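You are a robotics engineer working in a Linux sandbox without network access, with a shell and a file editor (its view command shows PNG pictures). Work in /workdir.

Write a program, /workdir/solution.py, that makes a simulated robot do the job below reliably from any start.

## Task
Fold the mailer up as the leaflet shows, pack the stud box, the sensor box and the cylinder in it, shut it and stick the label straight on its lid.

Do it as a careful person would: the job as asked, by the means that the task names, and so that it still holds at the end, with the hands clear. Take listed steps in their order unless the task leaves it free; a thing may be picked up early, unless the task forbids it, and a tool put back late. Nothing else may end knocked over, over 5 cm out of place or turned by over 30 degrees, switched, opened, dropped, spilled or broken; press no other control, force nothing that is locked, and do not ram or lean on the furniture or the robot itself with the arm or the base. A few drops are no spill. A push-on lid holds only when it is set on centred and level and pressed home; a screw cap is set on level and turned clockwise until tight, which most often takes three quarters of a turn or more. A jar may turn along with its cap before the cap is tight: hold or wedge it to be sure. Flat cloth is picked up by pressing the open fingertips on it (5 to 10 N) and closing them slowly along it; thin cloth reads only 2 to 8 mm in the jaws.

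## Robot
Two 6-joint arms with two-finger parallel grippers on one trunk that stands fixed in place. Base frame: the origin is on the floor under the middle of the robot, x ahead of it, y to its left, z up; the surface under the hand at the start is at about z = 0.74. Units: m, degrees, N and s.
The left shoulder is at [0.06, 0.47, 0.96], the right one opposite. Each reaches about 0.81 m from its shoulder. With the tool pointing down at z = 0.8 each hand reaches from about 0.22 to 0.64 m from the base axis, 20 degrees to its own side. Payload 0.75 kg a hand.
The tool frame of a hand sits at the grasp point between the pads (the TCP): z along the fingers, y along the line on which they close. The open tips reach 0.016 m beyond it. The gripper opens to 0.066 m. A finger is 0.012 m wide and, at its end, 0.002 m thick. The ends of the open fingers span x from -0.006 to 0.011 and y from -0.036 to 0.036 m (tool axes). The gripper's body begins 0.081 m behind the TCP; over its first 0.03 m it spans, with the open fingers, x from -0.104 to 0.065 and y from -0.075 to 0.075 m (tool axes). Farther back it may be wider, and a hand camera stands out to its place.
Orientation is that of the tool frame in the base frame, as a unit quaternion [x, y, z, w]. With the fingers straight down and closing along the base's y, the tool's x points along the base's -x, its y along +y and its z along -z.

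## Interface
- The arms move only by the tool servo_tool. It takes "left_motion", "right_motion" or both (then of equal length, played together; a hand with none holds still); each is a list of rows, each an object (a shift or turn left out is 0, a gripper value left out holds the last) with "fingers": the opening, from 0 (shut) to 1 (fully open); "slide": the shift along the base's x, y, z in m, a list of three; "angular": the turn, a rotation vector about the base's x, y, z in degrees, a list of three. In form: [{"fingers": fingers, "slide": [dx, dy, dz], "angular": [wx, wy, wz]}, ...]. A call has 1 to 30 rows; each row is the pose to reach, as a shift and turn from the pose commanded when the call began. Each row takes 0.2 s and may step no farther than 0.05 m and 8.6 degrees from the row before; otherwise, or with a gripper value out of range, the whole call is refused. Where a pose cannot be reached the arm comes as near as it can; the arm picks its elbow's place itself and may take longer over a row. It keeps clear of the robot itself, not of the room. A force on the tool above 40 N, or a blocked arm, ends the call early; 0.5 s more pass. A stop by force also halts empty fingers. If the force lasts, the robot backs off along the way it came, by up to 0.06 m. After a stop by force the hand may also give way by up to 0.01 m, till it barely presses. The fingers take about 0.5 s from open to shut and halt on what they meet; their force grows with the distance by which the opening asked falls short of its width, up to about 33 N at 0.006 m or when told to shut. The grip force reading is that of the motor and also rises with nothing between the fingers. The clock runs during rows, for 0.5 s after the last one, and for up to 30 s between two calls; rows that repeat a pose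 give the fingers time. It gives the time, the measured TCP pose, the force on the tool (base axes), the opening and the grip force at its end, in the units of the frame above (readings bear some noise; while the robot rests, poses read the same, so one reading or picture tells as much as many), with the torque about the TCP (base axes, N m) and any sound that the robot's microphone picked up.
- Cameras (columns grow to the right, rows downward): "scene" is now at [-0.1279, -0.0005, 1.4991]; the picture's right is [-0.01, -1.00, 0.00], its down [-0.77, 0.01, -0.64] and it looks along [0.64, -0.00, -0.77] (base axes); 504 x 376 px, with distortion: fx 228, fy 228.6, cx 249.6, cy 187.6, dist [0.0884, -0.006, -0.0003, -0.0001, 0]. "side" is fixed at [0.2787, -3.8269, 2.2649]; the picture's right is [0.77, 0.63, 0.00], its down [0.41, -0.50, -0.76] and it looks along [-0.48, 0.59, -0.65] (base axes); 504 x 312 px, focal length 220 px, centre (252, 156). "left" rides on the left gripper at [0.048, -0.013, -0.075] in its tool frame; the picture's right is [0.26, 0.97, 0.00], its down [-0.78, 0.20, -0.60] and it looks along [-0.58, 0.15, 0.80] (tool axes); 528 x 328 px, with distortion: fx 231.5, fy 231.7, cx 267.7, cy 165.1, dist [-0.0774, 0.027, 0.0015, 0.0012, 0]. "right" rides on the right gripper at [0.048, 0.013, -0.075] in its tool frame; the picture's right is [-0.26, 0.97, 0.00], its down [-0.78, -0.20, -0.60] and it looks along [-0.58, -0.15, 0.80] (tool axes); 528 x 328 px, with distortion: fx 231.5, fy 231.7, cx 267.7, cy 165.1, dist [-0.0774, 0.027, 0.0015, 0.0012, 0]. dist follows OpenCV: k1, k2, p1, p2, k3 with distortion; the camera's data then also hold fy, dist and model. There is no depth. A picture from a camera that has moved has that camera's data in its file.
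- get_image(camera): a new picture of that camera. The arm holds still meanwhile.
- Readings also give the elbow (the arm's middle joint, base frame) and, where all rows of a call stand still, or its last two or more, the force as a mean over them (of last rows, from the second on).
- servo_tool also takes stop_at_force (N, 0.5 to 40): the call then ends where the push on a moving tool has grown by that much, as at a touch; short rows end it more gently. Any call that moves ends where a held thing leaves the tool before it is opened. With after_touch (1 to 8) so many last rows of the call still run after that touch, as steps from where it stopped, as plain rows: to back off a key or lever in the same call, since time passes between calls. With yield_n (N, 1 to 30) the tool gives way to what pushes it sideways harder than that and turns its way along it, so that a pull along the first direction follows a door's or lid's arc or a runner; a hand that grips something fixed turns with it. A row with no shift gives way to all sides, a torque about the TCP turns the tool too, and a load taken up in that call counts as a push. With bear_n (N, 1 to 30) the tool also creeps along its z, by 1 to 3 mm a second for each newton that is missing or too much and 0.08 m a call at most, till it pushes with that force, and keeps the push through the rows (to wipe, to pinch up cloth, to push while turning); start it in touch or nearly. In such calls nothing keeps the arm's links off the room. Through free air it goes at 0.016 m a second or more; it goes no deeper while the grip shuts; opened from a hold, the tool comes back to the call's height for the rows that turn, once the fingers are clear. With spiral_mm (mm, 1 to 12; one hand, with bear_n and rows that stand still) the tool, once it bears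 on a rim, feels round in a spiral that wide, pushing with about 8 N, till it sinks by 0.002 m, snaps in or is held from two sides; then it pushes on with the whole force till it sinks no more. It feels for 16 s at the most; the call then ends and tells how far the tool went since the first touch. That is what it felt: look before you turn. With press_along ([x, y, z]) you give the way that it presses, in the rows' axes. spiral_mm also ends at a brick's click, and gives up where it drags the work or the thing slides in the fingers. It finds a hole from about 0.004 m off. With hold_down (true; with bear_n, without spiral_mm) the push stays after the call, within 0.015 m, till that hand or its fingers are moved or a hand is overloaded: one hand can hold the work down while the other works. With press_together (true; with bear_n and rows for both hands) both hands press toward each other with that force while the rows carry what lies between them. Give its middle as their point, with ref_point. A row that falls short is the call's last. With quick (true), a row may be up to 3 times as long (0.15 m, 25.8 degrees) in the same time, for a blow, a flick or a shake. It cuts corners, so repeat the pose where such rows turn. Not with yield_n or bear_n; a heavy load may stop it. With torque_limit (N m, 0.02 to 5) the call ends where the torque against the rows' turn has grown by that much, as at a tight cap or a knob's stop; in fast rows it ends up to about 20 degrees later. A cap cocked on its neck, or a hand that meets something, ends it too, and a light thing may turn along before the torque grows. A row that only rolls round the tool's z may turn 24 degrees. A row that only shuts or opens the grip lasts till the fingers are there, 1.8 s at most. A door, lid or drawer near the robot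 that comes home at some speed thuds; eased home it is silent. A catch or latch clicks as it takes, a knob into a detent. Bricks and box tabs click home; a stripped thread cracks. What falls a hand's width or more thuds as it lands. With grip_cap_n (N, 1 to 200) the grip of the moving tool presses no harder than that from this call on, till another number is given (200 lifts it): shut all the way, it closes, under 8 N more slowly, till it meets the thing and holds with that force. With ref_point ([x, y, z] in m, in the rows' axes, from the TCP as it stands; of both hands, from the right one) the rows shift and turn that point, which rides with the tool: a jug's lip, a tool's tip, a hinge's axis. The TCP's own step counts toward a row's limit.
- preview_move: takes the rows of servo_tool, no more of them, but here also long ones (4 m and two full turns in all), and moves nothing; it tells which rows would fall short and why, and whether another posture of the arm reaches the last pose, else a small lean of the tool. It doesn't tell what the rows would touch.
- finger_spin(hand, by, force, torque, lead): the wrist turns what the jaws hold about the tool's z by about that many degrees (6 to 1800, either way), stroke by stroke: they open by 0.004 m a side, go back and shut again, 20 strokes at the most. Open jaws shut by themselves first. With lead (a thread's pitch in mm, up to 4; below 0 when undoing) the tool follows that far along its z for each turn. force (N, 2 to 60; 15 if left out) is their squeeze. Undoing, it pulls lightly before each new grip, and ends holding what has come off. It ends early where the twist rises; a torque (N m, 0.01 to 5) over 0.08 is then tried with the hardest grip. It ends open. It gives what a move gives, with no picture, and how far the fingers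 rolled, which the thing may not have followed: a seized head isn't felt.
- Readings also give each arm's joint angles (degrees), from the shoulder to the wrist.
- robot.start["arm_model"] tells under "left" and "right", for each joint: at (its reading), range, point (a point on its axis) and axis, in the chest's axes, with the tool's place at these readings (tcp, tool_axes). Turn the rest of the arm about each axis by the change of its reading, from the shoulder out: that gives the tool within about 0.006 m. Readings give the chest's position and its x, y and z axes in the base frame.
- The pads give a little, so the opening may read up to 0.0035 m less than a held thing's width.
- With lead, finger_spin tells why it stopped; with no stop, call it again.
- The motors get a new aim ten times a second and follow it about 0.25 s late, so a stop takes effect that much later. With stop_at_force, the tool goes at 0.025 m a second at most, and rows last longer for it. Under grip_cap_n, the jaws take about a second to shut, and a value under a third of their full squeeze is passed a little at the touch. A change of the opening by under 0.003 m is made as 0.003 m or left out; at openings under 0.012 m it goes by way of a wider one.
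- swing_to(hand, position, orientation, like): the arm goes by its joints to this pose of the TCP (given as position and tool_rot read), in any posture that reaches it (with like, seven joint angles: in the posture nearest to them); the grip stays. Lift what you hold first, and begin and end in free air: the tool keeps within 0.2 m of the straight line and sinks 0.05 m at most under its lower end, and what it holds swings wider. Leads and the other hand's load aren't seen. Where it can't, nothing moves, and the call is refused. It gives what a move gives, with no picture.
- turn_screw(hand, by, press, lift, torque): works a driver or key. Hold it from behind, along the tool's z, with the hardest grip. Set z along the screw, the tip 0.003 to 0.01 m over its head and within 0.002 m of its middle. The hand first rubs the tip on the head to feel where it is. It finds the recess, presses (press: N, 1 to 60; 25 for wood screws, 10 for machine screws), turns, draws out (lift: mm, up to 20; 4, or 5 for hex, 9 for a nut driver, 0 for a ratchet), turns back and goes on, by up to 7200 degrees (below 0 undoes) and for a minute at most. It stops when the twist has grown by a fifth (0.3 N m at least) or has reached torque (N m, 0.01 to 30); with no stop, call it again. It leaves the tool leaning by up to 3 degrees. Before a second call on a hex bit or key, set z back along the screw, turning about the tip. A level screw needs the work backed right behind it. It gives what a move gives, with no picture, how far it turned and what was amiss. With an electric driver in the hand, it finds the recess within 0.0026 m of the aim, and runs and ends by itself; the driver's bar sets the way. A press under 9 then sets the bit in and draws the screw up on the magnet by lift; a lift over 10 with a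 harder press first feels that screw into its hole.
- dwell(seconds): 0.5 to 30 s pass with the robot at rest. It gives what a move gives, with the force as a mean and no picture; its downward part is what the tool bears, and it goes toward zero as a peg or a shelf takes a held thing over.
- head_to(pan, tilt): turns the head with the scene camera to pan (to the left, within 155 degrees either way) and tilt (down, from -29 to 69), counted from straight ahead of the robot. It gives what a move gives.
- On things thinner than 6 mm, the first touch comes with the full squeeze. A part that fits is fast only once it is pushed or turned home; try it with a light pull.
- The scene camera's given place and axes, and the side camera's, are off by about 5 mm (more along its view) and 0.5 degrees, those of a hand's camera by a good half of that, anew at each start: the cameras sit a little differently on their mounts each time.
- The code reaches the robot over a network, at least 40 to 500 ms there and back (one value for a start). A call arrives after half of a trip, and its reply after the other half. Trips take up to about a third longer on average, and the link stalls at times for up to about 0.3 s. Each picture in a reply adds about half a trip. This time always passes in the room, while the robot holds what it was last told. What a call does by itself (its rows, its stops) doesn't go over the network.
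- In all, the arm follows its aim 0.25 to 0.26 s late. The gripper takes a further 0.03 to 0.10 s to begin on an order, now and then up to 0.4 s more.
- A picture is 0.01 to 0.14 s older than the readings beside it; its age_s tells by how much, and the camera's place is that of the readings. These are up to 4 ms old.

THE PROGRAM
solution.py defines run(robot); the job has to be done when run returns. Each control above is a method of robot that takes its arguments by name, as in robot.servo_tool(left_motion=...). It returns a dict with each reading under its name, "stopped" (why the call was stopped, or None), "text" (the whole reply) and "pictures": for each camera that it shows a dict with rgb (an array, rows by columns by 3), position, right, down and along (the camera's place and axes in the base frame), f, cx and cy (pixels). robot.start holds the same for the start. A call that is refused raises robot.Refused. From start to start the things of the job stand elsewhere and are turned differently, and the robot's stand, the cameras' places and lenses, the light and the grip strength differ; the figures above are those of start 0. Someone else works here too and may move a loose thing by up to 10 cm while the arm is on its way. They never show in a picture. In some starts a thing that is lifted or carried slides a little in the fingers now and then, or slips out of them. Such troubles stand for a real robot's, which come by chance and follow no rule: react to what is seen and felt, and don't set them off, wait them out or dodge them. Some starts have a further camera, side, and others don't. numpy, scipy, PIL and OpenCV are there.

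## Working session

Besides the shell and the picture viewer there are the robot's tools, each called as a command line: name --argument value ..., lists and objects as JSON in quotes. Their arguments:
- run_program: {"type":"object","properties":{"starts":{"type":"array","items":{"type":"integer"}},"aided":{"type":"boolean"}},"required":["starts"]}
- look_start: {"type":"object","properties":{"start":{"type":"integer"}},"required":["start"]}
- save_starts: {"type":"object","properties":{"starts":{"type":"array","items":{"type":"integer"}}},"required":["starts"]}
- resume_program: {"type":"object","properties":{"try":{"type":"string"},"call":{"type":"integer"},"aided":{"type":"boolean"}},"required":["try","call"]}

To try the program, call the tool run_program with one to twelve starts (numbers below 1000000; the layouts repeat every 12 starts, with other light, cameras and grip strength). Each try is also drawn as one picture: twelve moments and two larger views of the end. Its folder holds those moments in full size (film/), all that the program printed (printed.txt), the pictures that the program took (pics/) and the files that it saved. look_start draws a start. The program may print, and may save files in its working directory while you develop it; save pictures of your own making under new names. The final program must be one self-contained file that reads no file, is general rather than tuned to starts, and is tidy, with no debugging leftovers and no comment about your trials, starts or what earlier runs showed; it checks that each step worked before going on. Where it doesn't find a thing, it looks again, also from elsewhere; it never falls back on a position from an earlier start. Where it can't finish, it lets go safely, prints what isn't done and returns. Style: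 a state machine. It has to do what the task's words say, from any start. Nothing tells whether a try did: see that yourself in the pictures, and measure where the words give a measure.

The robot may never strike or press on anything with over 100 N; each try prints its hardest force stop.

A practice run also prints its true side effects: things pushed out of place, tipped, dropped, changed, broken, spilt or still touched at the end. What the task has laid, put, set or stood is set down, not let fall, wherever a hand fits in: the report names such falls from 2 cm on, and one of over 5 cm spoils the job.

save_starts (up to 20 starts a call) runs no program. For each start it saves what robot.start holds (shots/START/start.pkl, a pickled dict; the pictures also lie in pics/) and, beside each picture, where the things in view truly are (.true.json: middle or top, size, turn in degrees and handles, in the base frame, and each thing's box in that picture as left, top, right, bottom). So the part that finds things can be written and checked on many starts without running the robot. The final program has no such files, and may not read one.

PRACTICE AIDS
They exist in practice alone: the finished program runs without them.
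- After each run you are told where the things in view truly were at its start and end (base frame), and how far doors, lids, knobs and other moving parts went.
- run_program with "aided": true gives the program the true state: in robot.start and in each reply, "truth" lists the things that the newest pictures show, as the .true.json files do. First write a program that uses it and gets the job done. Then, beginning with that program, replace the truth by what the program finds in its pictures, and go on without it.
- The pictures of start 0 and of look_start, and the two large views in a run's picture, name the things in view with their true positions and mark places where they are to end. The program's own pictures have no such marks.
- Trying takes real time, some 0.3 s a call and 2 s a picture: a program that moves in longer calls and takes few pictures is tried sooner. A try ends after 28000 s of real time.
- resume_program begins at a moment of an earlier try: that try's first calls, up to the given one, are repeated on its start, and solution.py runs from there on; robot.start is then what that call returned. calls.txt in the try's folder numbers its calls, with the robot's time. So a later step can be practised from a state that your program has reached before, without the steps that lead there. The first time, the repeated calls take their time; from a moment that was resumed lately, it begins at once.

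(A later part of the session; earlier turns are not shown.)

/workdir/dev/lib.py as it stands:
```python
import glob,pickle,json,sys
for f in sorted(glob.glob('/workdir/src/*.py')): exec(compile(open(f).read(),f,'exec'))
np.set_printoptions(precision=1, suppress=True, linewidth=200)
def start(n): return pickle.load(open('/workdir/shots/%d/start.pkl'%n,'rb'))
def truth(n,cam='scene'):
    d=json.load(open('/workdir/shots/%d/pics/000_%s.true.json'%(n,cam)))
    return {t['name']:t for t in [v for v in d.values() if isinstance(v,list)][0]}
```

```bash
cd /workdir && cat src/50_hand.py src/65_pack.py src/70_shut.py src/75_label.py; cat dev/harness.py dev/a1.py dev/e31.py dev/r.sh dev/lg.sh build.sh
```

```text
# ---------------------------------------------------------------- hands at a thing

NO_LOAD = np.zeros(3)
OUTWARD = np.array([0.0, 1.0])
MIRROR = {side: np.diag([1.0, SIGN[side], 1.0]) for side in SIDES}


def pad(axes, toward, opening):
    """The tip of the pad, in the tool frame, of the finger that lies toward a direction."""
    return TIP + [0, np.sign(axes[:, 1] @ np.r_[toward, 0][:3]) * opening * MM / 2, 0]


class Hand:
    """One hand, or both alike, moved in the frame of a thing: in mm, mirrored so that Y points to the hand's side."""

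    def __init__(self, hands, bench, thing, *sides):
        self.hands, self.bench, self.thing, self.sides = hands, bench, thing, sides
        self.side, self.arm = sides[0], hands[sides[0]]

    def at(self, thing):
        return Hand(self.hands, self.bench, thing, *self.sides)

    def pose(self, point, axes, at=TIP, side=None):
        m = MIRROR[side or self.side]
        return self.thing.place.pose(m @ point, m @ axes @ m, m @ at)

    def where(self, at=TIP):
        m = MIRROR[self.side]
        return m @ self.thing.place.local(self.arm.tip(m @ at))

    def axes(self):
        m = MIRROR[self.side]
        return m @ self.thing.place.R.T @ self.arm.pose(self.arm.goal)[1] @ m

    def opening(self):
        return min(self.hands[side].width for side in self.sides) / MM

    def play(self, plans, openings=None, load=None, **options):
        fingers = None if openings is None else dict.fromkeys(plans, np.asarray(openings) * MM)
        loads = None if load is None else {s: np.asarray(load, float) @ MIRROR[s] @ self.thing.place.R.T for s in plans}
        self.hands.play(plans, fingers, loads, **options)

    def stay(self, rows, **options):
        self.play({side: [self.hands[side].goal] * rows for side in self.sides}, **options)

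    def trace(self, steps, at, speed):
        return self.hands.trace({s: [self.pose(step[0], step[1], at, s) for step in steps] for s in self.sides}, speed * MM)

    def go(self, *steps, at=TIP, opening=None, speed=120, **options):
        """Moves the tool's point `at` through (point, tool axes) steps, bearing a load or loads in turn."""
        self.play(self.trace(steps, at, speed)[0], opening, **options)

    def sweep(self, *steps, speed=60, **options):
        """Moves through (point, tool axes, opening) steps, with the fingers keeping pace."""
        plans, counts = self.trace(steps, TIP, speed)
        openings = np.interp(np.arange(1, sum(counts) + 1), np.cumsum([0] + counts), [self.opening()] + [s[2] for s in steps])
        self.play(plans, openings, **options)

    def shift(self, *shifts, opening=None, speed=120, **options):
        """Moves through shifts from where the hand is meant to be, without turning."""
        paths = {}
        for side in self.sides:
            p, R = self.hands[side].pose(self.hands[side].goal)
            paths[side] = [(p + self.thing.place.R @ MIRROR[side] @ shift * MM, R) for shift in shifts]
        self.play(self.hands.trace(paths, speed * MM)[0], opening, **options)

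    def back_off(self, distance, **options):
        self.shift(-distance * self.axes()[:, 2], **options)

    def travel(self, point, axes, opening=None, at=TIP, **options):
        """Goes through free air, round whatever is in the way."""
        for side in self.sides:
            self.travel_to(side, self.pose(point, axes, at, side), opening, **options)

    def travel_to(self, side, pose, opening=None, **options):
        arm = self.hands[side]
        goal = arm.reach(*pose)
        if goal is None:
            raise Trouble('the %s hand cannot reach %s' % (side, np.round(pose[0], 3)))
        router = Router(self.hands, side, self.bench.blocks(), max(arm.width, (opening or 0) * MM))
        self.play({side: router.route(arm.goal, goal)}, opening, **options)

    def grip(self, opening, cap=200, rows=0):
        """Sets the opening: at once, or little by little over so many rows."""
        self.stay(max(rows, 3), openings=np.linspace(self.opening(), opening, rows + 1)[1:] if rows else opening, grip_cap_n=cap)

    def settle(self):
        self.hands.settle(self.sides)

    def press(self, load):
        """From a pose that just touches: bears on the work with a force, without sliding."""
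        self.stay(3, load=load)

    def relax(self):
        """Takes the load off where the hand is."""
        self.play({side: [self.hands[side].q.copy()] for side in self.sides}, load=NO_LOAD)

    def pin(self, x, y, axes, opening, load=(0, 0, -10)):
        """Pins the card to the bench with the fingertips."""
        self.go(([x, y, 30], axes), ([x, y, 12], axes), opening=opening)
        self.settle()
        self.go(([x, y, CARD + 1], axes), speed=30)
        self.press(load)

    def let_go(self, *shifts):
        self.relax()
        self.shift([0, 0, 8], *shifts)

    def lift_edge(self, edge, outward, axes, opening, steps, loads):
        """Slides a fingertip along the bench against an edge of the card, and carries that edge through the steps.

        The pull of the bench is eased off slowly, so that the finger is hard against the edge before it rises."""
        edge, out, at = np.r_[edge, 0], np.r_[outward, 0], pad(axes, outward, opening)
        self.travel(edge + 6 * out + [0, 0, 50], axes, opening, at)
        self.go((edge + 6 * out + [0, 0, 9], axes), at=at)
        self.settle()
        self.go((edge + 6 * out, axes), at=at, speed=20, load=[NO_LOAD, [0, 0, -3]])
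        self.go((edge - out, axes), at=at, speed=12, load=[*loads[0][:2], -3])
        self.go(steps[0], at=at, load=loads[0], stride=1.2 * MM)
        found = out * np.clip((self.where(at) - steps[0][0]) @ out, -4, 4)
        self.go(*[(point + found, axes) for point, axes in steps[1:]], at=at, speed=50, load=loads[1:])


# ---------------------------------------------------------------- the things to pack

BERTHS = {'stud box': (-4, 0), 'sensor box': (52, -13), 'cylinder': (-56, 13)}     # Y in the mailer, and the hand's lean
GRIP_HEIGHT = 6.5                             # of the fingertips over an item's underside


def outline(name, place):
    """Points round the rim of an item, on the bench."""
    length, width, _ = ITEMS[name]
    return place.world([[x * length / 2, y * width / 2, 0] for x in (-1, -0.5, 0, 0.5, 1) for y in (-1, 0, 1)])


def distance_to_blank(name, place, mailer):
    points = mailer.local(outline(name, place))
    return min(-cv2.pointPolygonTest(np.float32(panel[3]), (x, y), True) for panel in PANELS.values() for x, y, _ in points)


def distance_to_items(bench, name, place):
    others = {n: b for n, b in bench.blocks().items() if n in ITEMS and n != name}
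    points = outline(name, place) + [0, 0, 8 * MM]
    return gaps(points, np.zeros(len(points)), others).min() / MM if others else np.inf


def choose_item_grasp(hand, name):
    """The room (m) of the best way to take an item by its long sides; the point along it, and the tool axes."""
    place, blocks = hand.thing.place, hand.bench.blocks(without=[name, 'bench'])
    best = (-np.inf, None, None)
    for yaw, lean, roll, x in itertools.product((0, 180), (0, -12, 12), (0, -11, 11), (0, -12, 12)):
        axes = attitude(yaw, lean, roll)
        postures = [hand.arm.reach(*hand.pose([x, 0, z], axes)) for z in (7, 80)]
        if all(q is not None and -120 < np.degrees(q[5]) < 160 for q in postures):
            room = gaps(*hand.arm.spheres(postures, (ITEMS[name][1] + 15) * MM), blocks)[:, 1:].min()
            handiness = abs(wrap(place.angle + yaw)) / 90 + abs(lean) / 4 + abs(roll) + abs(x) / 3
            best = max(best, (min(room, 12 * MM) - handiness * 0.5 * MM, x, axes), key=lambda b: b[0])
    if best[1] is None:
        raise Trouble('the %s is out of reach' % name)
    return best


def cargo_spheres(name, x):
    length, width, _ = ITEMS[name]
    return np.array([(TIP[0] / MM - x + f * length / 2, y * (width / 2 - 8), 14, 12)
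                     for f in (-0.85, -0.3, 0.3, 0.85) for y in (-1, 1)]) * MM


def grip_pose(x, axes):
    """The origin and axes of a gripped item in the tool frame."""
    level = pointing(axes[:, 2] * [1, 0, 1], axes[:, 0] * [1, 0, 1])
    return TIP - level.T @ [x, 0, GRIP_HEIGHT] * MM, level.T


def spots_near(place):
    """Places at the side of the bench for an item, the handiest first."""
    spots = [Place(x, y, place.angle + turn) for x in np.arange(0.28, 0.59, 0.02) for y in np.arange(0.32, 0.52, 0.02)
             for turn in (0, wrap(-place.angle, 180), wrap(90 - place.angle, 180))]
    return sorted(spots, key=lambda spot: np.linalg.norm(spot.origin - place.origin) + abs(spot.angle - place.angle) * MM)


def is_free(hand, name, spot, x, axes):
    """Whether a held item can be set down at a place, and taken up from there again."""
    q = hand.arm.reach(*hand.at(Thing(spot)).pose([x, 0, GRIP_HEIGHT], axes))
    return (q is not None and abs(q[5] - hand.arm.goal[5]) < 2 and distance_to_items(hand.bench, name, spot) > 35
            and gaps(*hand.arm.spheres(q, 66 * MM), hand.bench.blocks([name, 'bench', *PANELS])).min() > 8 * MM)


def choose_berth(bench, name, packed, grip):
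    """The fingertips' point and the tool axes that set a held item in its berth, on top of whatever lies there."""
    (y, lean), width, mailer = BERTHS[name], ITEMS[name][1], bench.mailer.place
    floor = CARD
    for other in packed:
        across = mailer.local(outline(other, bench.items[other].place))[:, 1]
        if across.min() < y + width / 2 - 6 and across.max() > y - width / 2 + 6:
            floor = CARD + ITEMS[other][2]
    axes = attitude(0, np.degrees(np.arctan(grip[1][2, 0] / grip[1][0, 0])), lean)
    offset = axes @ (grip[0] - TIP) / MM
    return np.array([4 - offset[0], y, floor + GRIP_HEIGHT - 0.5 + width / 2 * np.sin(np.radians(abs(lean)))]), axes


def way_into_box(hand, berth, axes):
    """Steps that keep a held item low, and the wrist clear of the lid's wing, till it is over its berth."""
    (x0, y0, _), (x, y, z) = hand.where(), berth
    return [([x0, max(y0, 275), 40], hand.axes())] + [(point, axes) for point in (
        [x - 10, 275, 40], [x - 10, 160, 42], [x - 8, 145, 95], [x, y, 95])]


# ---------------------------------------------------------------- shutting the lid

def on_lid(lid, point, axes):
    """A point and tool axes that are given on the flat blank, as they are with the lid at an angle."""
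    R, t = panel_frames({'back': 90, 'lid': lid})['lid']
    return R @ point + t, R @ axes


def beside(lean, tilt, yaw=0):
    """Tool axes on the flat blank: the wrist leans outward, then swings toward the flap."""
    return rot('x', -lean) @ attitude(yaw, tilt)


WING_CREASE = np.array([185, 87, CARD / 2])
FLAP_CREASE = np.array([229.5, 55, CARD / 2])


def flap_pose(lid, flap, out=0):
    axes = rot('y', -flap) @ beside(90, 12 - flap / 12, 180)
    return on_lid(lid, polar(FLAP_CREASE, [1, 0], 40, flap) - out * axes[:, 2], axes)


def wedge(lid, flap, depth, out=0):
    """Fingers astride the edge between lid and flap, from the side; they hold the flap at the given angle."""
    axes, half = rot('y', 90 - flap / 2) @ beside(90, np.interp(lid, [-45, 20], [6, 22]), 180), np.radians(90 - flap / 2)
    point = polar([229.5, 62, CARD / 2], [1, 0], depth, 90 + flap / 2) - out * axes[:, 2]
    return (*on_lid(lid, point, axes), min(2 * (depth + 5) * np.tan(half) + CARD / np.cos(half), 66))


def fold_flap(hand, lid):
    """Takes the tuck flap from the side and bends it far over."""
    hand.travel(*flap_pose(lid, 0, 100), 60)
    hand.go(flap_pose(lid, 0))
    hand.grip(0, rows=5)
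    if hand.opening() > 1:
        hand.go(*[flap_pose(lid, flap) for flap in (25, 50, 75, 100, 120, 138, 110, 75)])
    hand.grip(30)
    hand.back_off(100)


def bend_wings(hand, lid):
    """Takes flat wings by their faces and bends them till they stay half up."""
    def wing(angle, radius=20, lean=None):
        return on_lid(lid, polar(WING_CREASE, OUTWARD, radius, angle), beside(90 - angle if lean is None else lean, 12))

    hand.travel(*wing(20, 130, 65), 60)
    hand.go(wing(10, 70, 65), wing(20, 22, 65), speed=100)
    hand.grip(0, rows=5)
    hand.go(*[wing(angle) for angle in (40, 60, 82, 60, 45)], speed=100)
    hand.grip(40)
    hand.go(wing(45, 100), speed=100)


def squeeze_wings(hand, lid):
    """Squeezes half-raised wings flat onto the lid; they spring back to upright."""
    def side(y, height):
        return on_lid(lid, [180, y, height], beside(88, 20))

    def over(angle):
        _, y, height = polar(WING_CREASE, OUTWARD, 38, angle)
        height = max(height + 1, 4)
        return (*side(y, (height - 3) / 2), height + 3)

    hand.travel(*side(175, 15), 32)
    hand.go(side(140, 10), speed=100)
    hand.sweep(*[over(angle) for angle in (45, 60, 90, 110, 130, 145, 160)], (*side(48, 3), 0))
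    hand.hands.dwell(1)
    hand.sweep(over(150), over(120), over(90), (*side(135, 20), 45), (*side(185, 20), 45), speed=100)


def swing_lid(hand, lid):
    """Brings the lid over with the flap held in, till the flap's rim is behind the front wall."""
    hand.travel(*wedge(lid - 2, 72, 12, 100)[:2], 66)
    hand.go(wedge(lid - 2, 72, 12)[:2])
    steps = ((-35, 85, 16), (-20, 95, 17), (0, 108, 17), (20, 116, 17), (35, 116, 17), (50, 116, 17), (60, 116, 17), (71, 112, 17))
    hand.sweep(wedge(lid, 75, 14), *[wedge(max(angle, lid), flap, depth) for angle, flap, depth in steps], speed=100)


def on_lid_top(lid):
    return on_lid(lid, [205, 25, -1], DOWN)[0], attitude(-90, 0, 25)


# ---------------------------------------------------------------- the label

LID_TOP = 66.0                                # height of the shut lid in mm
LABEL_GOAL = (0, -20)                         # where the leaflet shows the label's middle on the shut mailer
LABEL_GRIP = np.array([-28, 37, 0.0])         # where the fingertips take it, on the part that overhangs the feeder
DABBING = attitude(-90, 0, 20)


class LabelGrasp:
    """A way to take the label from the hand's own side, with one finger over it and one under it."""

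    def __init__(self, side, heading, pitch, flip):
        self.side, self.heading, self.pitch, self.flip = side, heading, pitch, flip
        self.point = LABEL_GRIP.copy()

    def step(self, height, pitch=None, back=0):
        """Point and tool axes in the label's frame."""
        along = rot('z', -self.heading) @ rot('y', self.pitch if pitch is None else pitch) @ [1, 0, 0]
        return self.point + [0, 0, height] - back * along, pointing(along, self.flip * np.cross(along, [0, 0, 1]))

    def taking(self):
        return [self.step(0, back=42), self.step(0), self.step(60)]

    def laying(self):
        return [self.step(height, pitch, back) for height, pitch, back in
                ((80, 10, 0), (45, 8, -4), (32, 8, -4), (22, 10, -2), (13, 14, 0), (5, 24, 0), (16, 24, 27), (55, 24, 75))]


def label_goal(mailer):
    return Place(*mailer.world([*LABEL_GOAL, 0])[:2], mailer.angle, mailer.rise + LID_TOP * MM)


def choose_label_grasp(hands, bench):
    """The roomiest way to take the label that also lets it be laid on the lid."""
    blocks = bench.blocks(without=['label', 'deck', 'left base', 'right base', 'lid', 'flap'])
    goal, options = Thing(label_goal(bench.mailer.place)), []
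    for grasp in [LabelGrasp(*g) for g in itertools.product(SIDES, range(40, 116, 5), (22, 30, 38), (1, -1))]:
        hand = Hand(hands, bench, bench.label, grasp.side)
        poses = [hand.pose(*s) for s in grasp.taking()]
        poses += [(p - [5 * MM, 0, 0], R) for p, R in poses[::-1]] + [hand.at(goal).pose(*s) for s in grasp.laying()[::2]]
        postures = list(itertools.takewhile(lambda q: q is not None, (hand.arm.reach(*pose) for pose in poses)))
        if len(postures) == len(poses) and all(q[4] > np.radians(12) and max(abs(q[[3, 5]])) < np.radians(160) for q in postures):
            taking = gaps(*hand.arm.spheres(postures[:3], 24 * MM), blocks).min() / MM
            laying = gaps(*hand.arm.spheres(postures[6:], 0), blocks)[:, 10:].min() / MM
            if taking > 4 and laying > -2:
                options.append((min(taking, 9) + min(laying, 4) - abs(grasp.heading - 75) / 20 - grasp.pitch / 3
                                - 3 * (grasp.side == 'left') + grasp.flip / 2, grasp, postures[:6]))
    for _, grasp, postures in sorted(options, key=lambda option: -option[0]):
        if hands.allows(grasp.side, postures):
            return grasp
    raise Trouble('there is no way to take the label')


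def dab(hand, y):
    """Presses the label down with both fingertips, one near each long edge."""
    hand.go(([0, y, 14], DABBING))
    hand.settle()
    hand.go(([0, y, 2], DABBING), speed=30)
    hand.press([0, 0, -5])


# ================= development harness
import pickle, os, sys, time, traceback
np.set_printoptions(precision=1, suppress=True, linewidth=200)
TRUE={'back wall':'back','front wall':'front','lid':'lid','tuck flap':'flap','outer wall':'outer','wall top':'top','inner wall':'inner','lid wing':'wing'}
def short(n): return ''.join(w[0] for w in n.split()).capitalize() if ' ' in n else n[:2]
LOG=[None]
def log(*a):
    if LOG[0] is None: LOG[0]=open('log.txt','w')
    LOG[0].write(' '.join(map(str,a))+'\n'); LOG[0].flush()
class Spy:
    def __init__(s,robot,n=0): s.r=robot; s.start=robot.start; s.Refused=robot.Refused; s.n=n; s.truth={}; s.fresh={}; s.note(robot.start); s.t=0
    def note(s,r):
        if 'truth' in r:
            s.fresh={t['name']:dict(t,n=s.n) for t in r['truth']}; s.truth.update(s.fresh)
        s.t=r.get('time_s',getattr(s,'t',0))
    def __getattr__(s,k):
        f=getattr(s.r,k)
        def g(**kw):
            s.n+=1; r=f(**kw); s.note(r)
            if k=='get_image': c=kw['camera']; PICS.append((c,{k:(np.asarray(v,np.uint8) if k=='rgb' else v) for k,v in r['pictures'][c].items()},{h:(a.q,a.width) for h,a in JOB[0].hands.arms.items()}))
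            if 'text' in r:
                for l in r['text'].split('\n'):
                    if not l.startswith(('left_','right_','chest','head','time','taken','truth')) and 'allow a turn' not in l and 'would fall short' not in l: log('   [%d] %s'%(s.n,l[:170]))
            return r
        return g
OFF=[0,0]
def tplace(t,turn=0): return Place(t['centre'][0]+OFF[0],t['centre'][1]+OFF[1],wrap(t['yaw']+turn))
def tc(t): return np.array(t['centre'])+[*OFF,0]
def tfolds(truth):
    o={}
    for n,t in truth.items():
        if 'now' in t and n.startswith('mailer '):
            n=n[7:]; p=''
            if n.startswith(('left','right')): p,n=n.split(' ',1); p+=' '
            o[p+TRUE.get(n,n)]=t['now']
    return o
LAST={}
def tell(job,tag=''):
    H=job.hands; spy=H.robot; place=job.mailer.place; s=''
    if place is None: return log(spy.n,tag)
    m=spy.fresh.get('mailer')
    if m: s='m(%.0f,%.0f,%.0f,a%.0f,t%.0f)'%(*place.local(tc(m)),wrap(m['yaw']+90-place.angle),m['tilt'])
    f=tfolds(spy.truth); ch={k:v for k,v in f.items() if abs(v-LAST.get(k,0))>=2}; LAST.update(ch)
    log('%d %s'%(spy.n,tag),s,' '.join('%s=%.0f'%(short(k),v) for k,v in sorted(ch.items())),'|',
          ' '.join('%s(%.0f,%.0f,%.0f)e(%.0f,%.0f,%.0f)f(%.0f,%.0f,%.0f)w%.0f'%(h[0],*place.local(H[h].tip()),*(H[h].miss()@place.R*1000),*(H[h].force@place.R),H[h].width*1000) for h in MOVED))
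MOVED=[]
PICS=[]
def dump(job,tag,extra=None):
    b=job.bench; spy=job.hands.robot
    P=lambda p:p and (p.x,p.y,p.angle,p.rise)
    pickle.dump(dict(tag=tag,n=spy.n,views=list(PICS),truth=dict(spy.truth),mailer=P(b.mailer.place),folds=dict(b.folds),label=P(b.label.place),locked=set(b.locked),
        items={k:P(v.place) for k,v in b.items.items()},arms={h:(a.q,a.cal,a.width,a.load) for h,a in job.hands.arms.items()},extra=extra,bal=job.eyes.balances,se=job.eyes.scene_error),open('see_%04d.pkl'%spy.n,'wb')); PICS.clear()
def spy_eyes(job):
    spy=job.hands.robot; E=job.eyes
    def vs(p,name,turn=0):
        t=spy.truth.get(name)
        if not p or not t: return '%s'%p
        return '%s true(%.0f,%.0f,%.0f,a%.1f,t%.0f)%s'%(p,*p.local(tc(t)),wrap(t['yaw']+turn-p.angle,180),t['tilt'],'' if t.get('n',0)>spy.n-8 else ' stale')
    def hook(name,after):
        f=getattr(E,name)
        def g(*a,**k):
            r=f(*a,**k); after(r,*a,**k); return r
        setattr(E,name,g)
    def cal(r,views):
        p=job.mailer.place
        if 'mailer' in spy.truth: t=spy.truth['mailer']; OFF[:]=p.x-t['centre'][0],p.y-t['centre'][1]
        log('  cal',vs(p,'mailer',90),'off',np.array(OFF)*1000,*[np.degrees(job.hands[h].cal[:6]) for h in SIDES]); dump(job,'cal')
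    def item(r,name,views,*a,**k):
        log('  item',spy.n,name,len(views),vs(r,name))
        if PICS: dump(job,'item',name)
    def label(r,views,*a,**k):
        log('  label',spy.n,[v.name for v in views],vs(r,'label',90),r and '%.0f'%(r.rise*1000)); dump(job,'label')
    hook('calibrate',cal); hook('find_item',item); hook('find_label',label)
    hook('find_blank',lambda r,v:log('  blank',vs(r,'mailer',90)))
    hook('find_held',lambda r,n,s,g:(log('  held',n,r),dump(job,'helditem',(n,g))))
    see=E.see_mailer
    def see_mailer(changed):
        b=job.bench; before=(b.mailer.place,dict(b.folds))
        try: see(changed)
        finally:
            after=(b.mailer.place,dict(b.folds)); b.mailer.place=before[0]; b.folds.update(before[1]); dump(job,'mailer',changed); b.mailer.place=after[0]; b.folds.update(after[1])
        tf=tfolds({k:v for k,v in spy.truth.items() if v.get('n',0)>=spy.n-4}); f=dict(b.folds); MOVED[:]=[]
        for s in SIDES:
            if s+' top' in tf and s+' inner' in tf: tf[s+' inner']+=tf[s+' top']-f[s+' top']; tf[s+' top']=f[s+' top']
        tell(job,'SEE %s '%b.mailer.place+' '.join('%s%s:%.0f'%('!'*bool(abs(f[n]-tf.get(n,f[n]))>8),short(n),f[n])+('/%.0f'%tf[n] if abs(f[n]-tf.get(n,f[n]))>3 else '') for n in f if n in changed and (len(changed)<9 or abs(f[n])>5) or abs(f[n]-tf.get(n,f[n]))>8)+' ;')
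    E.see_mailer=see_mailer
def freeze(o):
    if isinstance(o,(Place,Thing,Arm,Bench,LabelGrasp)): return ('@',type(o).__name__,freeze(vars(o)))
    if isinstance(o,dict): return {k:freeze(v) for k,v in o.items()}
    if isinstance(o,(list,tuple)): return type(o)(freeze(v) for v in o)
    return o
def thaw(o):
    if isinstance(o,tuple) and len(o)==3 and isinstance(o[0],str) and o[0]=='@':
        x=object.__new__(globals()[o[1]]); vars(x).update(thaw(o[2])); return x
    if isinstance(o,dict): return {k:thaw(v) for k,v in o.items()}
    if isinstance(o,(list,tuple)): return type(o)(thaw(v) for v in o)
    return o
def save(job,state):
    keep={k:v for k,v in vars(job).items() if k not in('hands','bench','eyes','mailer','folds','left','right','both')}
    eyes={k:v for k,v in vars(job.eyes).items() if k in('balances','scene_error')}
    pickle.dump(freeze(dict(state=state,n=job.hands.robot.n,arms=job.hands.arms,bench=job.bench,keep=keep,eyes=eyes,clicks=job.hands.clicks,off=OFF,truth=job.hands.robot.truth,sig=sig(job.hands.reply))),open('ck_%04d.pkl'%job.hands.robot.n,'wb'))
def sig(r): return tuple(r['left_position'])+tuple(r['right_position'])
JOB=[None]
def make(robot):
    """a job, from the checkpoint that matches the moment if there is one"""
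    import glob
    job=JOB[0]=Job(Spy(robot)); state='survey'
    if robot.start.get('time_s',1)>0.5 and RESUME:
        fs=['/workdir/runs/%s/ck_%04d.pkl'%r for r in RESUME]
        for f in [min(fs,key=lambda f:np.abs(np.subtract(pickle.load(open(f,'rb'))['sig'],sig(robot.start))).sum())]:
            log('resumed',f); d=thaw(pickle.load(open(f,'rb'))); state=d['state']; job.hands.robot.n=d['n']; job.hands.clicks=d['clicks']; OFF[:]=d.get('off',[0,0])
            job.hands.robot.truth={**d['truth'],**job.hands.robot.truth}
            for h in SIDES: vars(job.hands[h]).update(vars(d['arms'][h]))
            b=d['bench']; job.mailer.place=b.mailer.place; job.folds.update(b.folds)
            vars(job.bench).update({k:v for k,v in vars(b).items() if k not in('mailer','folds')}); vars(job).update(d['keep']); vars(job.eyes).update(d['eyes']); job.visits=collections.Counter(job.visits); job.troubles=collections.Counter()
    spy_eyes(job)
    play=Hands.play
    def played(self,plans,*a,**k):
        MOVED[:]=list(plans); who=[f.name for f in traceback.extract_stack()[:-1] if f.name not in('play','played','stay','<lambda>','go','move','shift')][-2:]
        w=''
        if job.mailer.place:
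            B=job.bench.blocks(['bench','label',*PANELS])
            for h,plan in plans.items():
                g=gaps(*self[h].spheres(plan,self[h].width),B).min((0,1))
                w+=''.join(' !%s:%s %.0f'%(h[0],n,x*1000) for n,x in zip(B,g) if x<-.004 and not (n in ITEMS and ('item' in ''.join(who) or 'room' in ''.join(who) or 'pack' in ''.join(who))))
        try: play(self,plans,*a,**k)
        finally:
            if self.stops: MOVED[:]=SIDES
            if w or 'settle' not in who: tell(job,'.'.join(who)+w)
    Hands.play=played
    return job,state
RESUME=None
def drive(job,state,stop='done',begin=None,most=6):
    global print
    state=begin or state; path=[]; t0=time.time(); real=print; spy=job.hands.robot
    def print(*a):
        real('@%d'%spy.n,*[str(x)[:110] for x in a]); log('TROUBLE',*a)
        if sys.exc_info()[0]: log(' '.join('%s:%d'%(f.name,f.lineno) for f in traceback.extract_tb(sys.exc_info()[2])))
    try:
        while state not in('done',stop):
            save(job,state); log('=== %s call %d t=%.0f'%(state,spy.n,spy.t)); path.append('%s@%d'%(state,spy.n))
            if sum(job.troubles.values())>most: raise Trouble('enough')
            state=job.step(state)
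        save(job,state); path.append('%s@%d'%(state,spy.n))
    except Exception as e:
        log(traceback.format_exc()); path.append('FAIL@%d %r'%(spy.n,e))
        for c in ('scene','left','right'): spy.get_image(camera=c)
    real(' '.join(path[-3:]),'t=%.0f real=%.0f'%(spy.t,time.time()-t0))
def run(robot):
    drive(*make(robot))
RESUME=[('089_start101',293)]
def touch(outer, rolled, depth, lean, opening=None):
    axes, inner = astride(lean), on_inner_wall(outer, rolled, depth)
    opening = (100.2 - inner[1]) / axes[1, 1] if opening is None else opening
    return inner + axes[:, 1] * opening / 2, axes, opening
def ease(hand,by=5.5):
    hand.relax()
    turn=rot('y',by)
    hand.go((BACK_FOOT+turn@(hand.where()-BACK_FOOT),turn@hand.axes()),speed=10)
def run(robot):
    job,state=make(robot); hand=job.left
    steps=((45, 50, 16, 30, 20), (60, 54, 15, 30, 24), (75, 58, 14, 30, 30), (88, 64, 13, 30, 34),
               (90, 80, 13, 30, 32), (90, 95, 13, 30), (90, 120, 14, 28), (90, 135, 16, 22), (90, 145, 26, 12), (90, 150, 42, 0))
    point, axes, _ = touch(*steps[0])
    hand.travel(point + [0, 45, 60], axes, 20)
    hand.go((point + [0, 40, 0], axes))
    hand.sweep(*[touch(*s) for s in steps[:6]])
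    ease(job.right)
    for s in steps[6:]: hand.sweep(touch(*s))
    squeeze_side_wall(hand); wipe_side_wall(hand)
#!/bin/bash
# r.sh "drive args" try:call ...   builds solution.py for resuming
cd /workdir; A=$1; shift; echo -n "RESUME=[" > dev/a0.py; for r in "$@"; do echo -n "('${r%:*}',${r#*:})," >> dev/a0.py; done; echo "]" >> dev/a0.py
echo -e "def run(robot):\n    drive(*make(robot)$A)" >> dev/a0.py; ./build.sh dev/a0.py
#!/bin/bash
# lg.sh try from-call [to-call]
awk -v a=$2 -v b=${3:-9999} '{n=$1+0; if($1=="===")n=$(NF-1)+0; if(n>0)c=n; if(c>=a&&c<=b)print}' /workdir/runs/$1/log.txt | grep -v '^  File\|^    [a-z~^]\|^Traceback\|^ *[~^]*$' | sed 's/travel.travel_to/T/; s/(0,0,[12],a-\?0,t0)//' | cut -c1-${W:-150}
#!/bin/bash
cd /workdir; cat src/*.py dev/harness.py "$1" > solution.py && python3 -c "import ast;ast.parse(open('solution.py').read())"
```

```bash
cd /workdir && grep -n "===\|TROUBLE" runs/088_start103/log.txt | tail -25; grep -n "===\|TROUBLE" runs/088_start108/log.txt | tail -25; cat dev/vis.py; cat dev/locks.sh
```

```text
151:=== left side call 204 t=370
193:=== left lock call 259 t=478
238:TROUBLE left lock: the left wall did not lock
249:=== left side call 334 t=603
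257:=== left lock call 344 t=623
282:TROUBLE left lock: a move was cut short (stopped in row 21 (left hand): the force on the tool passed its limit at 40 N (the readings are from after the stop); the commanded pose is now the measured one)
301:=== left side call 389 t=698
318:=== left lock call 401 t=721
361:TROUBLE left lock: a move was cut short (stopped in row 21 (left hand): the force on the tool passed its limit at 40 N (the readings are from after the stop); the commanded pose is now the measured one)
380:=== left side call 443 t=793
396:=== left lock call 454 t=816
491:=== right side call 521 t=922
554:=== right lock call 563 t=1002
631:=== pack call 610 t=1084
660:=== pack call 630 t=1112
689:=== pack call 650 t=1143
720:=== pack call 672 t=1174
739:TROUBLE pack: the cylinder is not to be seen
758:=== pack call 697 t=1212
777:TROUBLE pack: the cylinder is not to be seen
796:=== pack call 722 t=1252
815:TROUBLE pack: the cylinder is not to be seen
834:=== pack call 747 t=1292
853:TROUBLE pack: the cylinder is not to be seen
872:=== pack call 772 t=1331
130:=== front wall call 163 t=276
159:=== right ears call 206 t=353
180:=== left side call 237 t=414
231:=== left lock call 310 t=555
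283:=== right side call 383 t=668
322:=== right lock call 440 t=778
349:TROUBLE right lock: the right wall did not lock
360:=== right side call 486 t=858
368:=== right lock call 497 t=875
397:=== pack call 532 t=935
412:=== pack call 552 t=964
427:=== pack call 574 t=996
452:=== pack call 608 t=1048
457:TROUBLE pack: the cylinder is out of reach
468:=== pack call 625 t=1074
469:TROUBLE pack: the cylinder is out of reach
480:=== pack call 636 t=1089
481:TROUBLE pack: the cylinder is out of reach
492:=== pack call 647 t=1105
493:TROUBLE pack: the cylinder is out of reach
504:=== pack call 658 t=1121
505:TROUBLE pack: the cylinder is out of reach
516:=== pack call 669 t=1137
517:TROUBLE pack: the cylinder is out of reach
527:TROUBLE not done: the cylinder is not packed; the lid is not shut; the label is not stuck on
exec(open('/workdir/dev/lib.py').read())
TRUE={'back wall':'back','front wall':'front','lid':'lid','tuck flap':'flap','outer wall':'outer','wall top':'top','inner wall':'inner','lid wing':'wing'}
def short(n): return ''.join(w[0] for w in n.split()).capitalize() if ' ' in n else n[:2]
def tfolds(truth,since=-1):
    o={}
    for n,t in truth.items():
        if 'now' in t and n.startswith('mailer ') and t.get('n',1e9)>=since:
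            n=n[7:]; p=''
            if n.startswith(('left','right')): p,n=n.split(' ',1); p+=' '
            o[p+TRUE.get(n,n)]=t['now']
    return o
def tplace(t,turn=0): return Place(*t['centre'][:2],wrap(t['yaw']+turn))
ARMS={}
def load(run,n):
    d=pickle.load(open('/workdir/runs/%s/see_%04d.pkl'%(run,n),'rb')); k=int(run.split('start')[1].split('_')[0])
    if k not in ARMS:
        st=start(k) if k<32 else start(k%12); ARMS[k]={s:Arm(st,s) for s in SIDES}
    for s,(q,cal,w,l) in d['arms'].items(): a=ARMS[k][s]; a.q,a.cal,a.width,a.load=q,cal.copy(),w,l
    d['A']=ARMS[k]; return d
def sees(run,tag=None):
    for f in sorted(glob.glob('/workdir/runs/%s/see_*.pkl'%run)):
        d=load(run,int(f[-8:-4]))
        if tag is None or d['tag'] in tag.split(): yield d
def draw(view,shape=None,frames=None,camera=None,S=2,crop=None):
    im=np.clip(view.rgb*1.3,0,255)*(0.45+0.55*view.clear[...,None]); im[...,1]+=25*(1-view.clear); c=camera or view.camera
    if view.name=='scene':
        S=S*3; m=view.project(frames[1].mean(0) if crop is None else crop,c); o=np.clip(m-[88,60],0,[504-176,376-110]).astype(int); im=im[o[1]:o[1]+110,o[0]:o[0]+176]
    else: o=np.zeros(2)
    im=cv2.resize(im.astype(np.uint8),None,fx=S,fy=S,interpolation=cv2.INTER_CUBIC)[:328*S//(3 if view.name=='scene' else 1)].copy()
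    if shape:
        pl,p,_,_,out=shape.rim(frames,view,c)
        for (u,v),k in zip((view.project(shape.placed(frames,pl,p),c)-o+.5)*S-.5,out):
            if abs(u)+abs(v)<1e4: cv2.circle(im,(int(u*16),int(v*16)),20,(0,255,0) if k else (255,0,255),-1,cv2.LINE_AA,4)
    return im if view.name=='scene' else im[::-1,::-1]
def sheet(T,c,out='/workdir/pics/a.png',width=1600):
    T=list(T)
    while len(T)%c: T.append(T[0]*0)
    im=np.vstack([np.hstack(T[i:i+c]) for i in range(0,len(T),c)])[...,::-1]; cv2.imwrite(out,cv2.resize(im,None,fx=min(1,width/im.shape[1]),fy=min(1,width/im.shape[1]),interpolation=cv2.INTER_AREA))
class Fake:
    """plays recorded pictures to Eyes"""
    def __init__(s): s.robot=s
    def set(s,d,cals=None):
        s.arms=d['A']; s.P={c:p for c,p,_ in d['views']}
        for k in SIDES: s.arms[k].cal=np.zeros(15) if cals is None else cals[k].copy()
    def get_image(s,camera): return {'pictures':{camera:s.P[camera]}}
def eyes_for(run):
    cals,se,bal,off=pickle.load(open('/workdir/dev/cals.pkl','rb'))[run]; H=Fake(); E=Eyes(H,Bench()); E.balances,E.scene_error=bal,se; return H,E,cals,off
def replay(run,n):
    """new-style dump: Eyes with the beliefs of that moment, and the views"""
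    d=load(run,n); H=Fake(); H.arms=d['A']; E=Eyes(H,Bench()); B=E.bench; E.balances,E.scene_error=d['bal'],d['se']; P=lambda p:p and Place(*p)
    B.mailer.place=P(d['mailer']); B.folds.update(d['folds']); B.label.place=B.feeder=P(d['label']); B.locked=d['locked']
    for k,v in d['items'].items(): B.items[k].place=P(v)
    V=[]
    for c,p,arms in d['views']:
        for h,(q,w) in arms.items(): H.arms[h].q,H.arms[h].width=q,w
        H.P={c:p}; V.append(E.shoot(c))
    H.P={c:p for c,p,_ in d['views']}
    return d,E,V
def grey(a,view): 
    im=np.repeat(((a+1)*127).astype(np.uint8)[...,None],3,2); return im if view.name=='scene' else im[::-1,::-1]
#!/bin/bash
for r in "$@"; do echo "## $r"; grep -E "roll_side_wall.sweep|squeeze_side_wall|wipe_side_wall|heard|=== .* lock|lock_side|seat_side|TROUBLE|upright_end_wall " runs/$r/log.txt | grep -v "relax\|lock_side.roll" | sed 's/_side_wall//g; s/lock_side.//; s/upright_end_wall/up/' | cut -c1-${W:-130} | head -${N:-40}; done
```

```bash
cd /workdir && W=190 dev/lg.sh 088_start103 610 690; echo ------; W=190 dev/lg.sh 088_start108 532 625
```

```text
610 SEE (0.3677, 0.0814, 2.0) li:-42 ; m(-0,1,1,a1,t0) Rbe=90 Rfe=90 | 
=== pack call 610 t=1084
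   [611] stops so far: 2, the hardest at 40 N
611 T m(-0,1,1,a1,t0)  | l(9,331,90)e(4,-2,8)f(0,0,1)w66
  item 612 stud box 1 (0.3615, 0.4158, -14.0) true(-3,0,9,a1.0,t0)
   [613] stops so far: 2, the hardest at 40 N
613 pack.take_item m(-0,1,1,a1,t0)  | l(9,333,39)e(4,-2,9)f(1,-1,2)w66
   [614] stops so far: 2, the hardest at 40 N
   [615] stops so far: 2, the hardest at 40 N
615 pack.take_item m(-0,1,1,a1,t0)  | l(4,334,6)e(-1,0,-1)f(0,1,2)w66
   [616] stops so far: 2, the hardest at 40 N
616 take_item.grip m(-0,1,1,a1,t0)  | l(4,335,5)e(-1,0,-1)f(0,0,6)w50
   [617] stops so far: 2, the hardest at 40 N
617 step.pack m(-0,1,1,a1,t0)  | l(5,334,34)e(-1,-1,-4)f(-0,0,-4)w50
620 SEE (0.3676, 0.0808, 2.0)  ; m(-0,2,1,a1,t0)  | 
   [621] stops so far: 2, the hardest at 40 N
621 step.pack m(-0,2,1,a1,t0)  | l(4,-4,95)e(0,0,-0)f(-3,5,-2)w50
  held stud box [0.3 1.2]
   [623] stops so far: 2, the hardest at 40 N
623 step.pack m(-0,2,1,a1,t0)  | l(4,-4,27)e(0,-0,-2)f(0,-1,-1)w50
   [624] stops so far: 2, the hardest at 40 N
   [625] stops so far: 2, the hardest at 40 N
   [626] stops so far: 2, the hardest at 40 N
   [627] stops so far: 2, the hardest at 40 N
627 step.pack m(-0,2,1,a1,t0)  | l(3,-4,11)e(-0,-0,2)f(1,-1,1)w50
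   [628] stops so far: 2, the hardest at 40 N
628 release_item.grip m(-0,2,1,a1,t0)  | l(4,-4,10)e(-0,-0,1)f(1,-1,2)w57
   [629] stops so far: 2, the hardest at 40 N
629 release_item.back_off m(-0,2,1,a1,t0)  | l(3,-6,94)e(-1,-3,-0)f(-1,1,-3)w57
  item 630 stud box 1 (0.3712, 0.0765, 2.3) true(-1,0,9,a0.7,t0)
=== pack call 630 t=1112
   [631] stops so far: 2, the hardest at 40 N
631 T m(-0,2,1,a1,t0)  | l(121,342,85)e(0,-1,3)f(0,-0,2)w66
  item 632 sensor box 1 (0.4767, 0.4294, -75.9) true(-3,-4,8,a0.9,t0)
   [633] stops so far: 2, the hardest at 40 N
633 pack.take_item m(-0,2,1,a1,t0)  | l(122,343,33)e(1,-1,3)f(1,-0,3)w55
   [634] stops so far: 2, the hardest at 40 N
   [635] stops so far: 2, the hardest at 40 N
635 pack.take_item m(-0,2,1,a1,t0)  | l(121,344,7)e(0,-1,1)f(1,0,3)w55
   [636] stops so far: 2, the hardest at 40 N
636 take_item.grip m(-0,2,1,a1,t0)  | l(120,344,5)e(-1,-1,-1)f(-1,-0,5)w39
   [637] stops so far: 2, the hardest at 40 N
637 step.pack m(-0,2,1,a1,t0)  | l(121,343,37)e(-0,-1,-1)f(-1,-1,-3)w39
640 SEE (0.3677, 0.0808, 2.0)  ; m(-0,2,1,a1,t0)  | 
   [641] stops so far: 2, the hardest at 40 N
641 step.pack m(-0,2,1,a1,t0)  | l(3,51,96)e(-1,-1,1)f(-4,5,-0)w39
  held sensor box [-0.8  1.9]
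   [643] stops so far: 2, the hardest at 40 N
643 step.pack m(-0,2,1,a1,t0)  | l(4,52,33)e(-1,-0,-1)f(0,-0,1)w39
   [644] stops so far: 2, the hardest at 40 N
   [645] stops so far: 2, the hardest at 40 N
   [646] stops so far: 2, the hardest at 40 N
   [647] stops so far: 2, the hardest at 40 N
647 step.pack m(-0,2,1,a1,t0)  | l(3,51,17)e(-1,-1,3)f(1,-0,0)w39
   [648] stops so far: 2, the hardest at 40 N
648 release_item.grip m(-0,2,1,a1,t0)  | l(4,52,16)e(-1,0,3)f(-1,0,3)w47
   [649] stops so far: 2, the hardest at 40 N
649 release_item.back_off m(-0,2,1,a1,t0)  | l(6,32,97)e(1,-1,1)f(-0,0,-2)w47
  item 650 sensor box 1 (0.3689, 0.1327, 2.6) true(-2,0,8,a0.4,t0)
=== pack call 650 t=1143
   [651] stops so far: 2, the hardest at 40 N
651 T m(-0,2,1,a1,t0)  | l(203,230,85)e(1,-1,3)f(1,-0,2)w66
  item 652 cylinder 1 (0.5613, 0.3190, -25.1) true(-5,2,8,a0.1,t0)
   [653] stops so far: 2, the hardest at 40 N
653 pack.take_item m(-0,2,1,a1,t0)  | l(203,230,34)e(1,-1,4)f(2,-0,1)w47
   [654] stops so far: 2, the hardest at 40 N
   [655] stops so far: 2, the hardest at 40 N
   [656] stops so far: 2, the hardest at 40 N
   [657] stops so far: 2, the hardest at 40 N
657 pack.take_item m(-0,2,1,a1,t0)  | l(200,232,7)e(-2,1,0)f(-5,2,2)w47
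   [658] stops so far: 2, the hardest at 40 N
658 take_item.grip m(-0,2,1,a1,t0)  | l(202,232,7)e(-0,1,0)f(-1,1,6)w32
   [659] stops so far: 2, the hardest at 40 N
659 step.pack m(-0,2,1,a1,t0)  | l(202,232,35)e(-0,0,-3)f(1,1,-4)w32
662 SEE (0.3677, 0.0798, 2.3)  ; m(-0,3,1,a1,t0)  | 
   [663] stops so far: 2, the hardest at 40 N
663 step.pack m(-0,3,1,a1,t0)  | l(4,-53,96)e(-0,3,1)f(-3,5,-0)w32
  held cylinder [0.5 1.3]
   [665] stops so far: 2, the hardest at 40 N
665 step.pack m(-0,3,1,a1,t0)  | l(2,-55,33)e(-1,1,1)f(1,-1,1)w32
   [666] stops so far: 2, the hardest at 40 N
   [667] stops so far: 2, the hardest at 40 N
   [668] stops so far: 2, the hardest at 40 N
   [669] stops so far: 2, the hardest at 40 N
669 step.pack m(-0,3,1,a1,t0)  | l(5,-57,17)e(2,-1,4)f(-1,2,2)w32
   [670] stops so far: 2, the hardest at 40 N
670 release_item.grip m(-0,4,1,a1,t0)  | l(5,-58,17)e(2,-2,4)f(-2,3,2)w39
   [671] stops so far: 2, the hardest at 40 N
671 release_item.back_off m(-0,4,1,a1,t0)  | l(4,-37,98)e(1,-0,2)f(3,-4,-2)w39
  item 672 cylinder 1 None
=== pack call 672 t=1174
   [673] stops so far: 2, the hardest at 40 N
673 overview.travel_to m(-0,4,1,a1,t0)  | l(21,179,245)e(1,-1,5)f(5,-1,1)w66
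   [675] stops so far: 2, the hardest at 40 N
675 overview.travel_to m(-0,4,1,a1,t0)  | l(26,317,243)e(1,-2,3)f(5,-1,-0)w66
   [677] stops so far: 2, the hardest at 40 N
677 overview.travel_to m(-0,4,1,a1,t0)  | l(31,438,244)e(1,-1,4)f(4,0,0)w66
  item 678 cylinder 3 None
   [679] stops so far: 2, the hardest at 40 N
679 find_items.travel_to m(-0,4,1,a1,t0)  | l(-84,352,245)e(-0,-2,5)f(4,-1,-0)w66
   [680] stops so far: 2, the hardest at 40 N
680 overview.travel_to m(-0,4,1,a1,t0)  | r(0,-341,240)e(1,-1,0)f(0,1,-4)w66
   [682] stops so far: 2, the hardest at 40 N
682 overview.travel_to m(-0,4,1,a1,t0)  | r(-6,-478,240)e(1,2,1)f(5,1,2)w66
   [684] stops so far: 2, the hardest at 40 N
684 overview.travel_to m(-0,4,1,a1,t0)  | r(-9,-597,241)e(2,2,1)f(6,0,1)w66
  item 685 cylinder 3 None
   [686] stops so far: 2, the hardest at 40 N
686 find_items.travel_to m(-0,4,1,a1,t0)  | r(-117,-504,241)e(1,1,1)f(4,1,1)w66
TROUBLE pack: the cylinder is not to be seen
step:2131 pack:1978 find_items:1671
   [687] stops so far: 2, the hardest at 40 N
687 let_go.relax m(-0,4,1,a1,t0)  | l(-84,351,250)e(1,-1,5)f(0,-1,-4)w66
   [688] stops so far: 2, the hardest at 40 N
688 let_go.grip m(-0,4,1,a1,t0)  | l(-84,350,250)e(1,-1,5)f(1,-0,-2)w66
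   [689] stops so far: 2, the hardest at 40 N
689 let_go.back_off m(-0,4,1,a1,t0)  | l(-84,352,322)e(1,-1,7)f(-2,-1,-2)w66
   [690] stops so far: 2, the hardest at 40 N
690 let_go.relax m(-0,4,1,a1,t0)  | r(-117,-503,240)e(0,1,-0)f(-3,-1,-2)w66
   [691] stops so far: 2, the hardest at 40 N
------
532 SEE (0.3593, 0.0804, 0.7) li:-45 ; m(1,0,1,a0,t0) Ri=100 | 
=== pack call 532 t=935
533 T m(1,0,1,a0,t0)  | l(-14,321,80)e(-1,1,-2)f(-0,-0,2)w66
  item 534 stud box 1 (0.3425, 0.3997, -15.0) true(5,0,9,a-0.0,t0)
535 pack.take_item m(1,0,1,a0,t0)  | l(-14,321,29)e(-1,1,-1)f(2,-1,2)w66
537 pack.take_item m(1,0,1,a0,t0)  | l(-12,318,7)e(1,-2,0)f(1,-0,1)w66
538 take_item.grip m(1,0,1,a0,t0)  | l(-12,318,6)e(1,-2,-0)f(-3,2,5)w50
539 step.pack m(1,0,1,a0,t0)  | l(-14,319,35)e(-1,-1,-3)f(-0,-1,-5)w50
542 SEE (0.3592, 0.0797, 0.7)  ; m(1,1,1,a0,t0)  | 
543 step.pack m(1,1,1,a0,t0)  | l(4,-3,93)e(0,1,-2)f(-3,5,-2)w50
  held stud box [-1.8 -1.5]
545 step.pack m(1,1,1,a0,t0)  | l(6,-2,27)e(-0,2,-2)f(2,-2,0)w50
549 step.pack m(1,1,1,a0,t0)  | l(6,-2,11)e(0,2,1)f(-1,1,4)w50
550 release_item.grip m(1,1,1,a0,t0)  | l(6,-2,10)e(1,2,1)f(-3,3,0)w57
551 release_item.back_off m(1,1,1,a0,t0)  | l(8,-2,98)e(2,2,3)f(0,0,-3)w57
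  item 552 stud box 1 (0.3637, 0.0779, 1.1) true(-3,-1,9,a-0.1,t0)
=== pack call 552 t=964
553 T m(1,1,1,a0,t0)  | l(186,238,88)e(1,1,6)f(3,-0,2)w66
  item 554 sensor box 1 (0.5416, 0.3194, -62.5) true(4,-0,8,a-0.5,t0)
555 pack.take_item m(1,1,1,a0,t0)  | l(187,238,34)e(1,1,4)f(2,0,3)w55
559 pack.take_item m(1,1,1,a0,t0)  | l(184,238,6)e(-1,0,-1)f(0,-0,2)w55
560 take_item.grip m(1,1,1,a0,t0)  | l(184,237,4)e(-2,-0,-3)f(-1,1,5)w39
561 step.pack m(1,1,1,a0,t0)  | l(185,237,33)e(-1,-1,-5)f(-1,-0,-4)w39
564 SEE (0.3589, 0.0800, 0.9)  ; m(1,1,1,a0,t0)  | 
565 step.pack m(1,1,1,a0,t0)  | l(4,50,92)e(-0,-2,-3)f(-4,7,-1)w39
  held sensor box [0.9 2.2]
567 step.pack m(1,1,1,a0,t0)  | l(2,52,31)e(-1,0,-2)f(-0,2,1)w39
571 step.pack m(1,1,1,a0,t0)  | l(-0,54,13)e(-3,2,-1)f(0,0,5)w39
572 release_item.grip m(2,-3,1,a0,t0)  | l(0,54,13)e(-3,2,-1)f(0,2,4)w47
573 release_item.back_off m(2,-3,1,a0,t0)  | l(0,34,95)e(-3,1,-2)f(1,0,-3)w47
  item 574 sensor box 1 None
=== pack call 574 t=996
575 overview.travel_to m(2,-3,1,a0,t0)  | l(26,181,240)e(2,1,-0)f(4,-3,2)w66
577 overview.travel_to m(2,-3,1,a0,t0)  | l(26,320,241)e(0,1,1)f(4,-1,-0)w66
579 overview.travel_to m(2,-3,1,a0,t0)  | l(27,442,241)e(-1,2,1)f(5,-1,1)w66
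  item 580 sensor box 3 None
  item 580 cylinder 3 (0.4333, 0.4474, -74.8) true(3,3,8,a-1.2,t0)
581 find_items.travel_to m(2,-3,1,a0,t0)  | l(-85,351,241)e(-1,-1,1)f(4,-1,0)w66
582 overview.travel_to m(2,-3,1,a0,t0)  | r(14,-340,237)e(-2,1,-3)f(0,1,-2)w66
584 overview.travel_to m(2,-3,1,a0,t0)  | r(15,-482,239)e(1,-1,-1)f(5,1,-0)w66
586 overview.travel_to m(2,-3,1,a0,t0)  | r(12,-603,239)e(0,-3,-1)f(5,-0,0)w66
  item 587 sensor box 3 (0.3586, 0.1408, -2.5) true(-0,-9,11,a3.5,t0)
588 T m(2,-3,1,a0,t0)  | l(79,367,83)e(-1,0,1)f(-4,-0,1)w66
  item 589 cylinder 1 (0.4333, 0.4471, -75.0) true(3,3,8,a-1.0,t0)
590 pack.take_item m(2,-3,1,a0,t0)  | l(78,367,29)e(-2,1,-1)f(2,-0,2)w47
593 pack.take_item m(2,-3,1,a0,t0)  | l(80,367,8)e(0,1,1)f(2,0,2)w47
594 take_item.grip m(2,-3,1,a0,t0)  | l(80,367,7)e(0,1,1)f(-1,1,2)w32
595 step.pack m(2,-3,1,a0,t0)  | l(79,367,39)e(-1,1,1)f(-1,-0,-4)w32
598 SEE (0.3592, 0.0785, 0.4)  ; m(2,-2,1,a1,t0)  | 
599 step.pack m(2,-2,1,a1,t0)  | l(5,-55,95)e(1,1,0)f(-4,4,-1)w32
  held cylinder [1.1 0.4]
601 step.pack m(2,-2,1,a1,t0)  | l(3,-57,34)e(0,-1,2)f(1,-1,0)w32
605 step.pack m(2,-2,1,a1,t0)  | l(4,-56,16)e(1,0,3)f(1,-0,7)w32
606 release_item.grip m(1,1,1,a-0,t0)  | l(4,-56,16)e(1,-0,3)f(-0,-0,5)w38
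607 release_item.back_off m(1,1,1,a-0,t0)  | l(6,-36,99)e(3,1,3)f(3,-4,-2)w38
  item 608 cylinder 1 None
=== pack call 608 t=1048
609 overview.travel_to m(1,1,1,a-0,t0)  | l(23,180,244)e(1,-1,4)f(5,-4,1)w66
611 overview.travel_to m(1,1,1,a-0,t0)  | l(25,318,244)e(2,-3,4)f(5,-1,1)w66
613 overview.travel_to m(1,1,1,a-0,t0)  | l(29,441,245)e(5,-1,5)f(5,0,1)w66
  item 614 cylinder 3 (0.6461, -0.0132, -97.6) true(2,-286,11,a-83.4,t0)
TROUBLE pack: the cylinder is out of reach
step:2131 pack:1983 take_item:1797 choose_item_grasp:1415
615 let_go.relax m(1,1,1,a-0,t0)  | l(31,440,248)e(2,-0,3)f(-4,1,-2)w66
616 let_go.grip m(1,1,1,a-0,t0)  | l(32,440,248)e(2,-0,3)f(-4,1,-2)w66
617 let_go.back_off m(1,1,1,a-0,t0)  | l(32,428,318)e(3,-1,5)f(0,0,-2)w66
618 let_go.relax m(1,1,1,a-0,t0)  | r(15,-606,242)e(-0,-3,0)f(4,0,1)w66
619 let_go.grip m(1,1,1,a-0,t0)  | r(14,-607,242)e(-0,-3,0)f(5,1,0)w66
620 let_go.back_off m(1,1,1,a-0,t0)  | r(13,-593,309)e(-1,-2,-2)f(1,-0,-3)w66
621 T m(1,1,1,a-0,t0)  | l(24,236,154)e(2,2,4)f(2,1,3)w66
622 T m(1,1,1,a-0,t0)  | r(18,-239,149)e(-0,-3,-1)f(1,-0,2)w66
625 SEE (0.3599, 0.0781, 0.6) fr:93/89 ba:88 li:-45 fl:-2 Lw:1 Rw:0 ; m(0,2,1,a-1,t0)  | 
=== pack call 625 t=1074
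TROUBLE pack: the cylinder is out of reach
step:2131 pack:1983 take_item:1797 choose_item_grasp:1415
```

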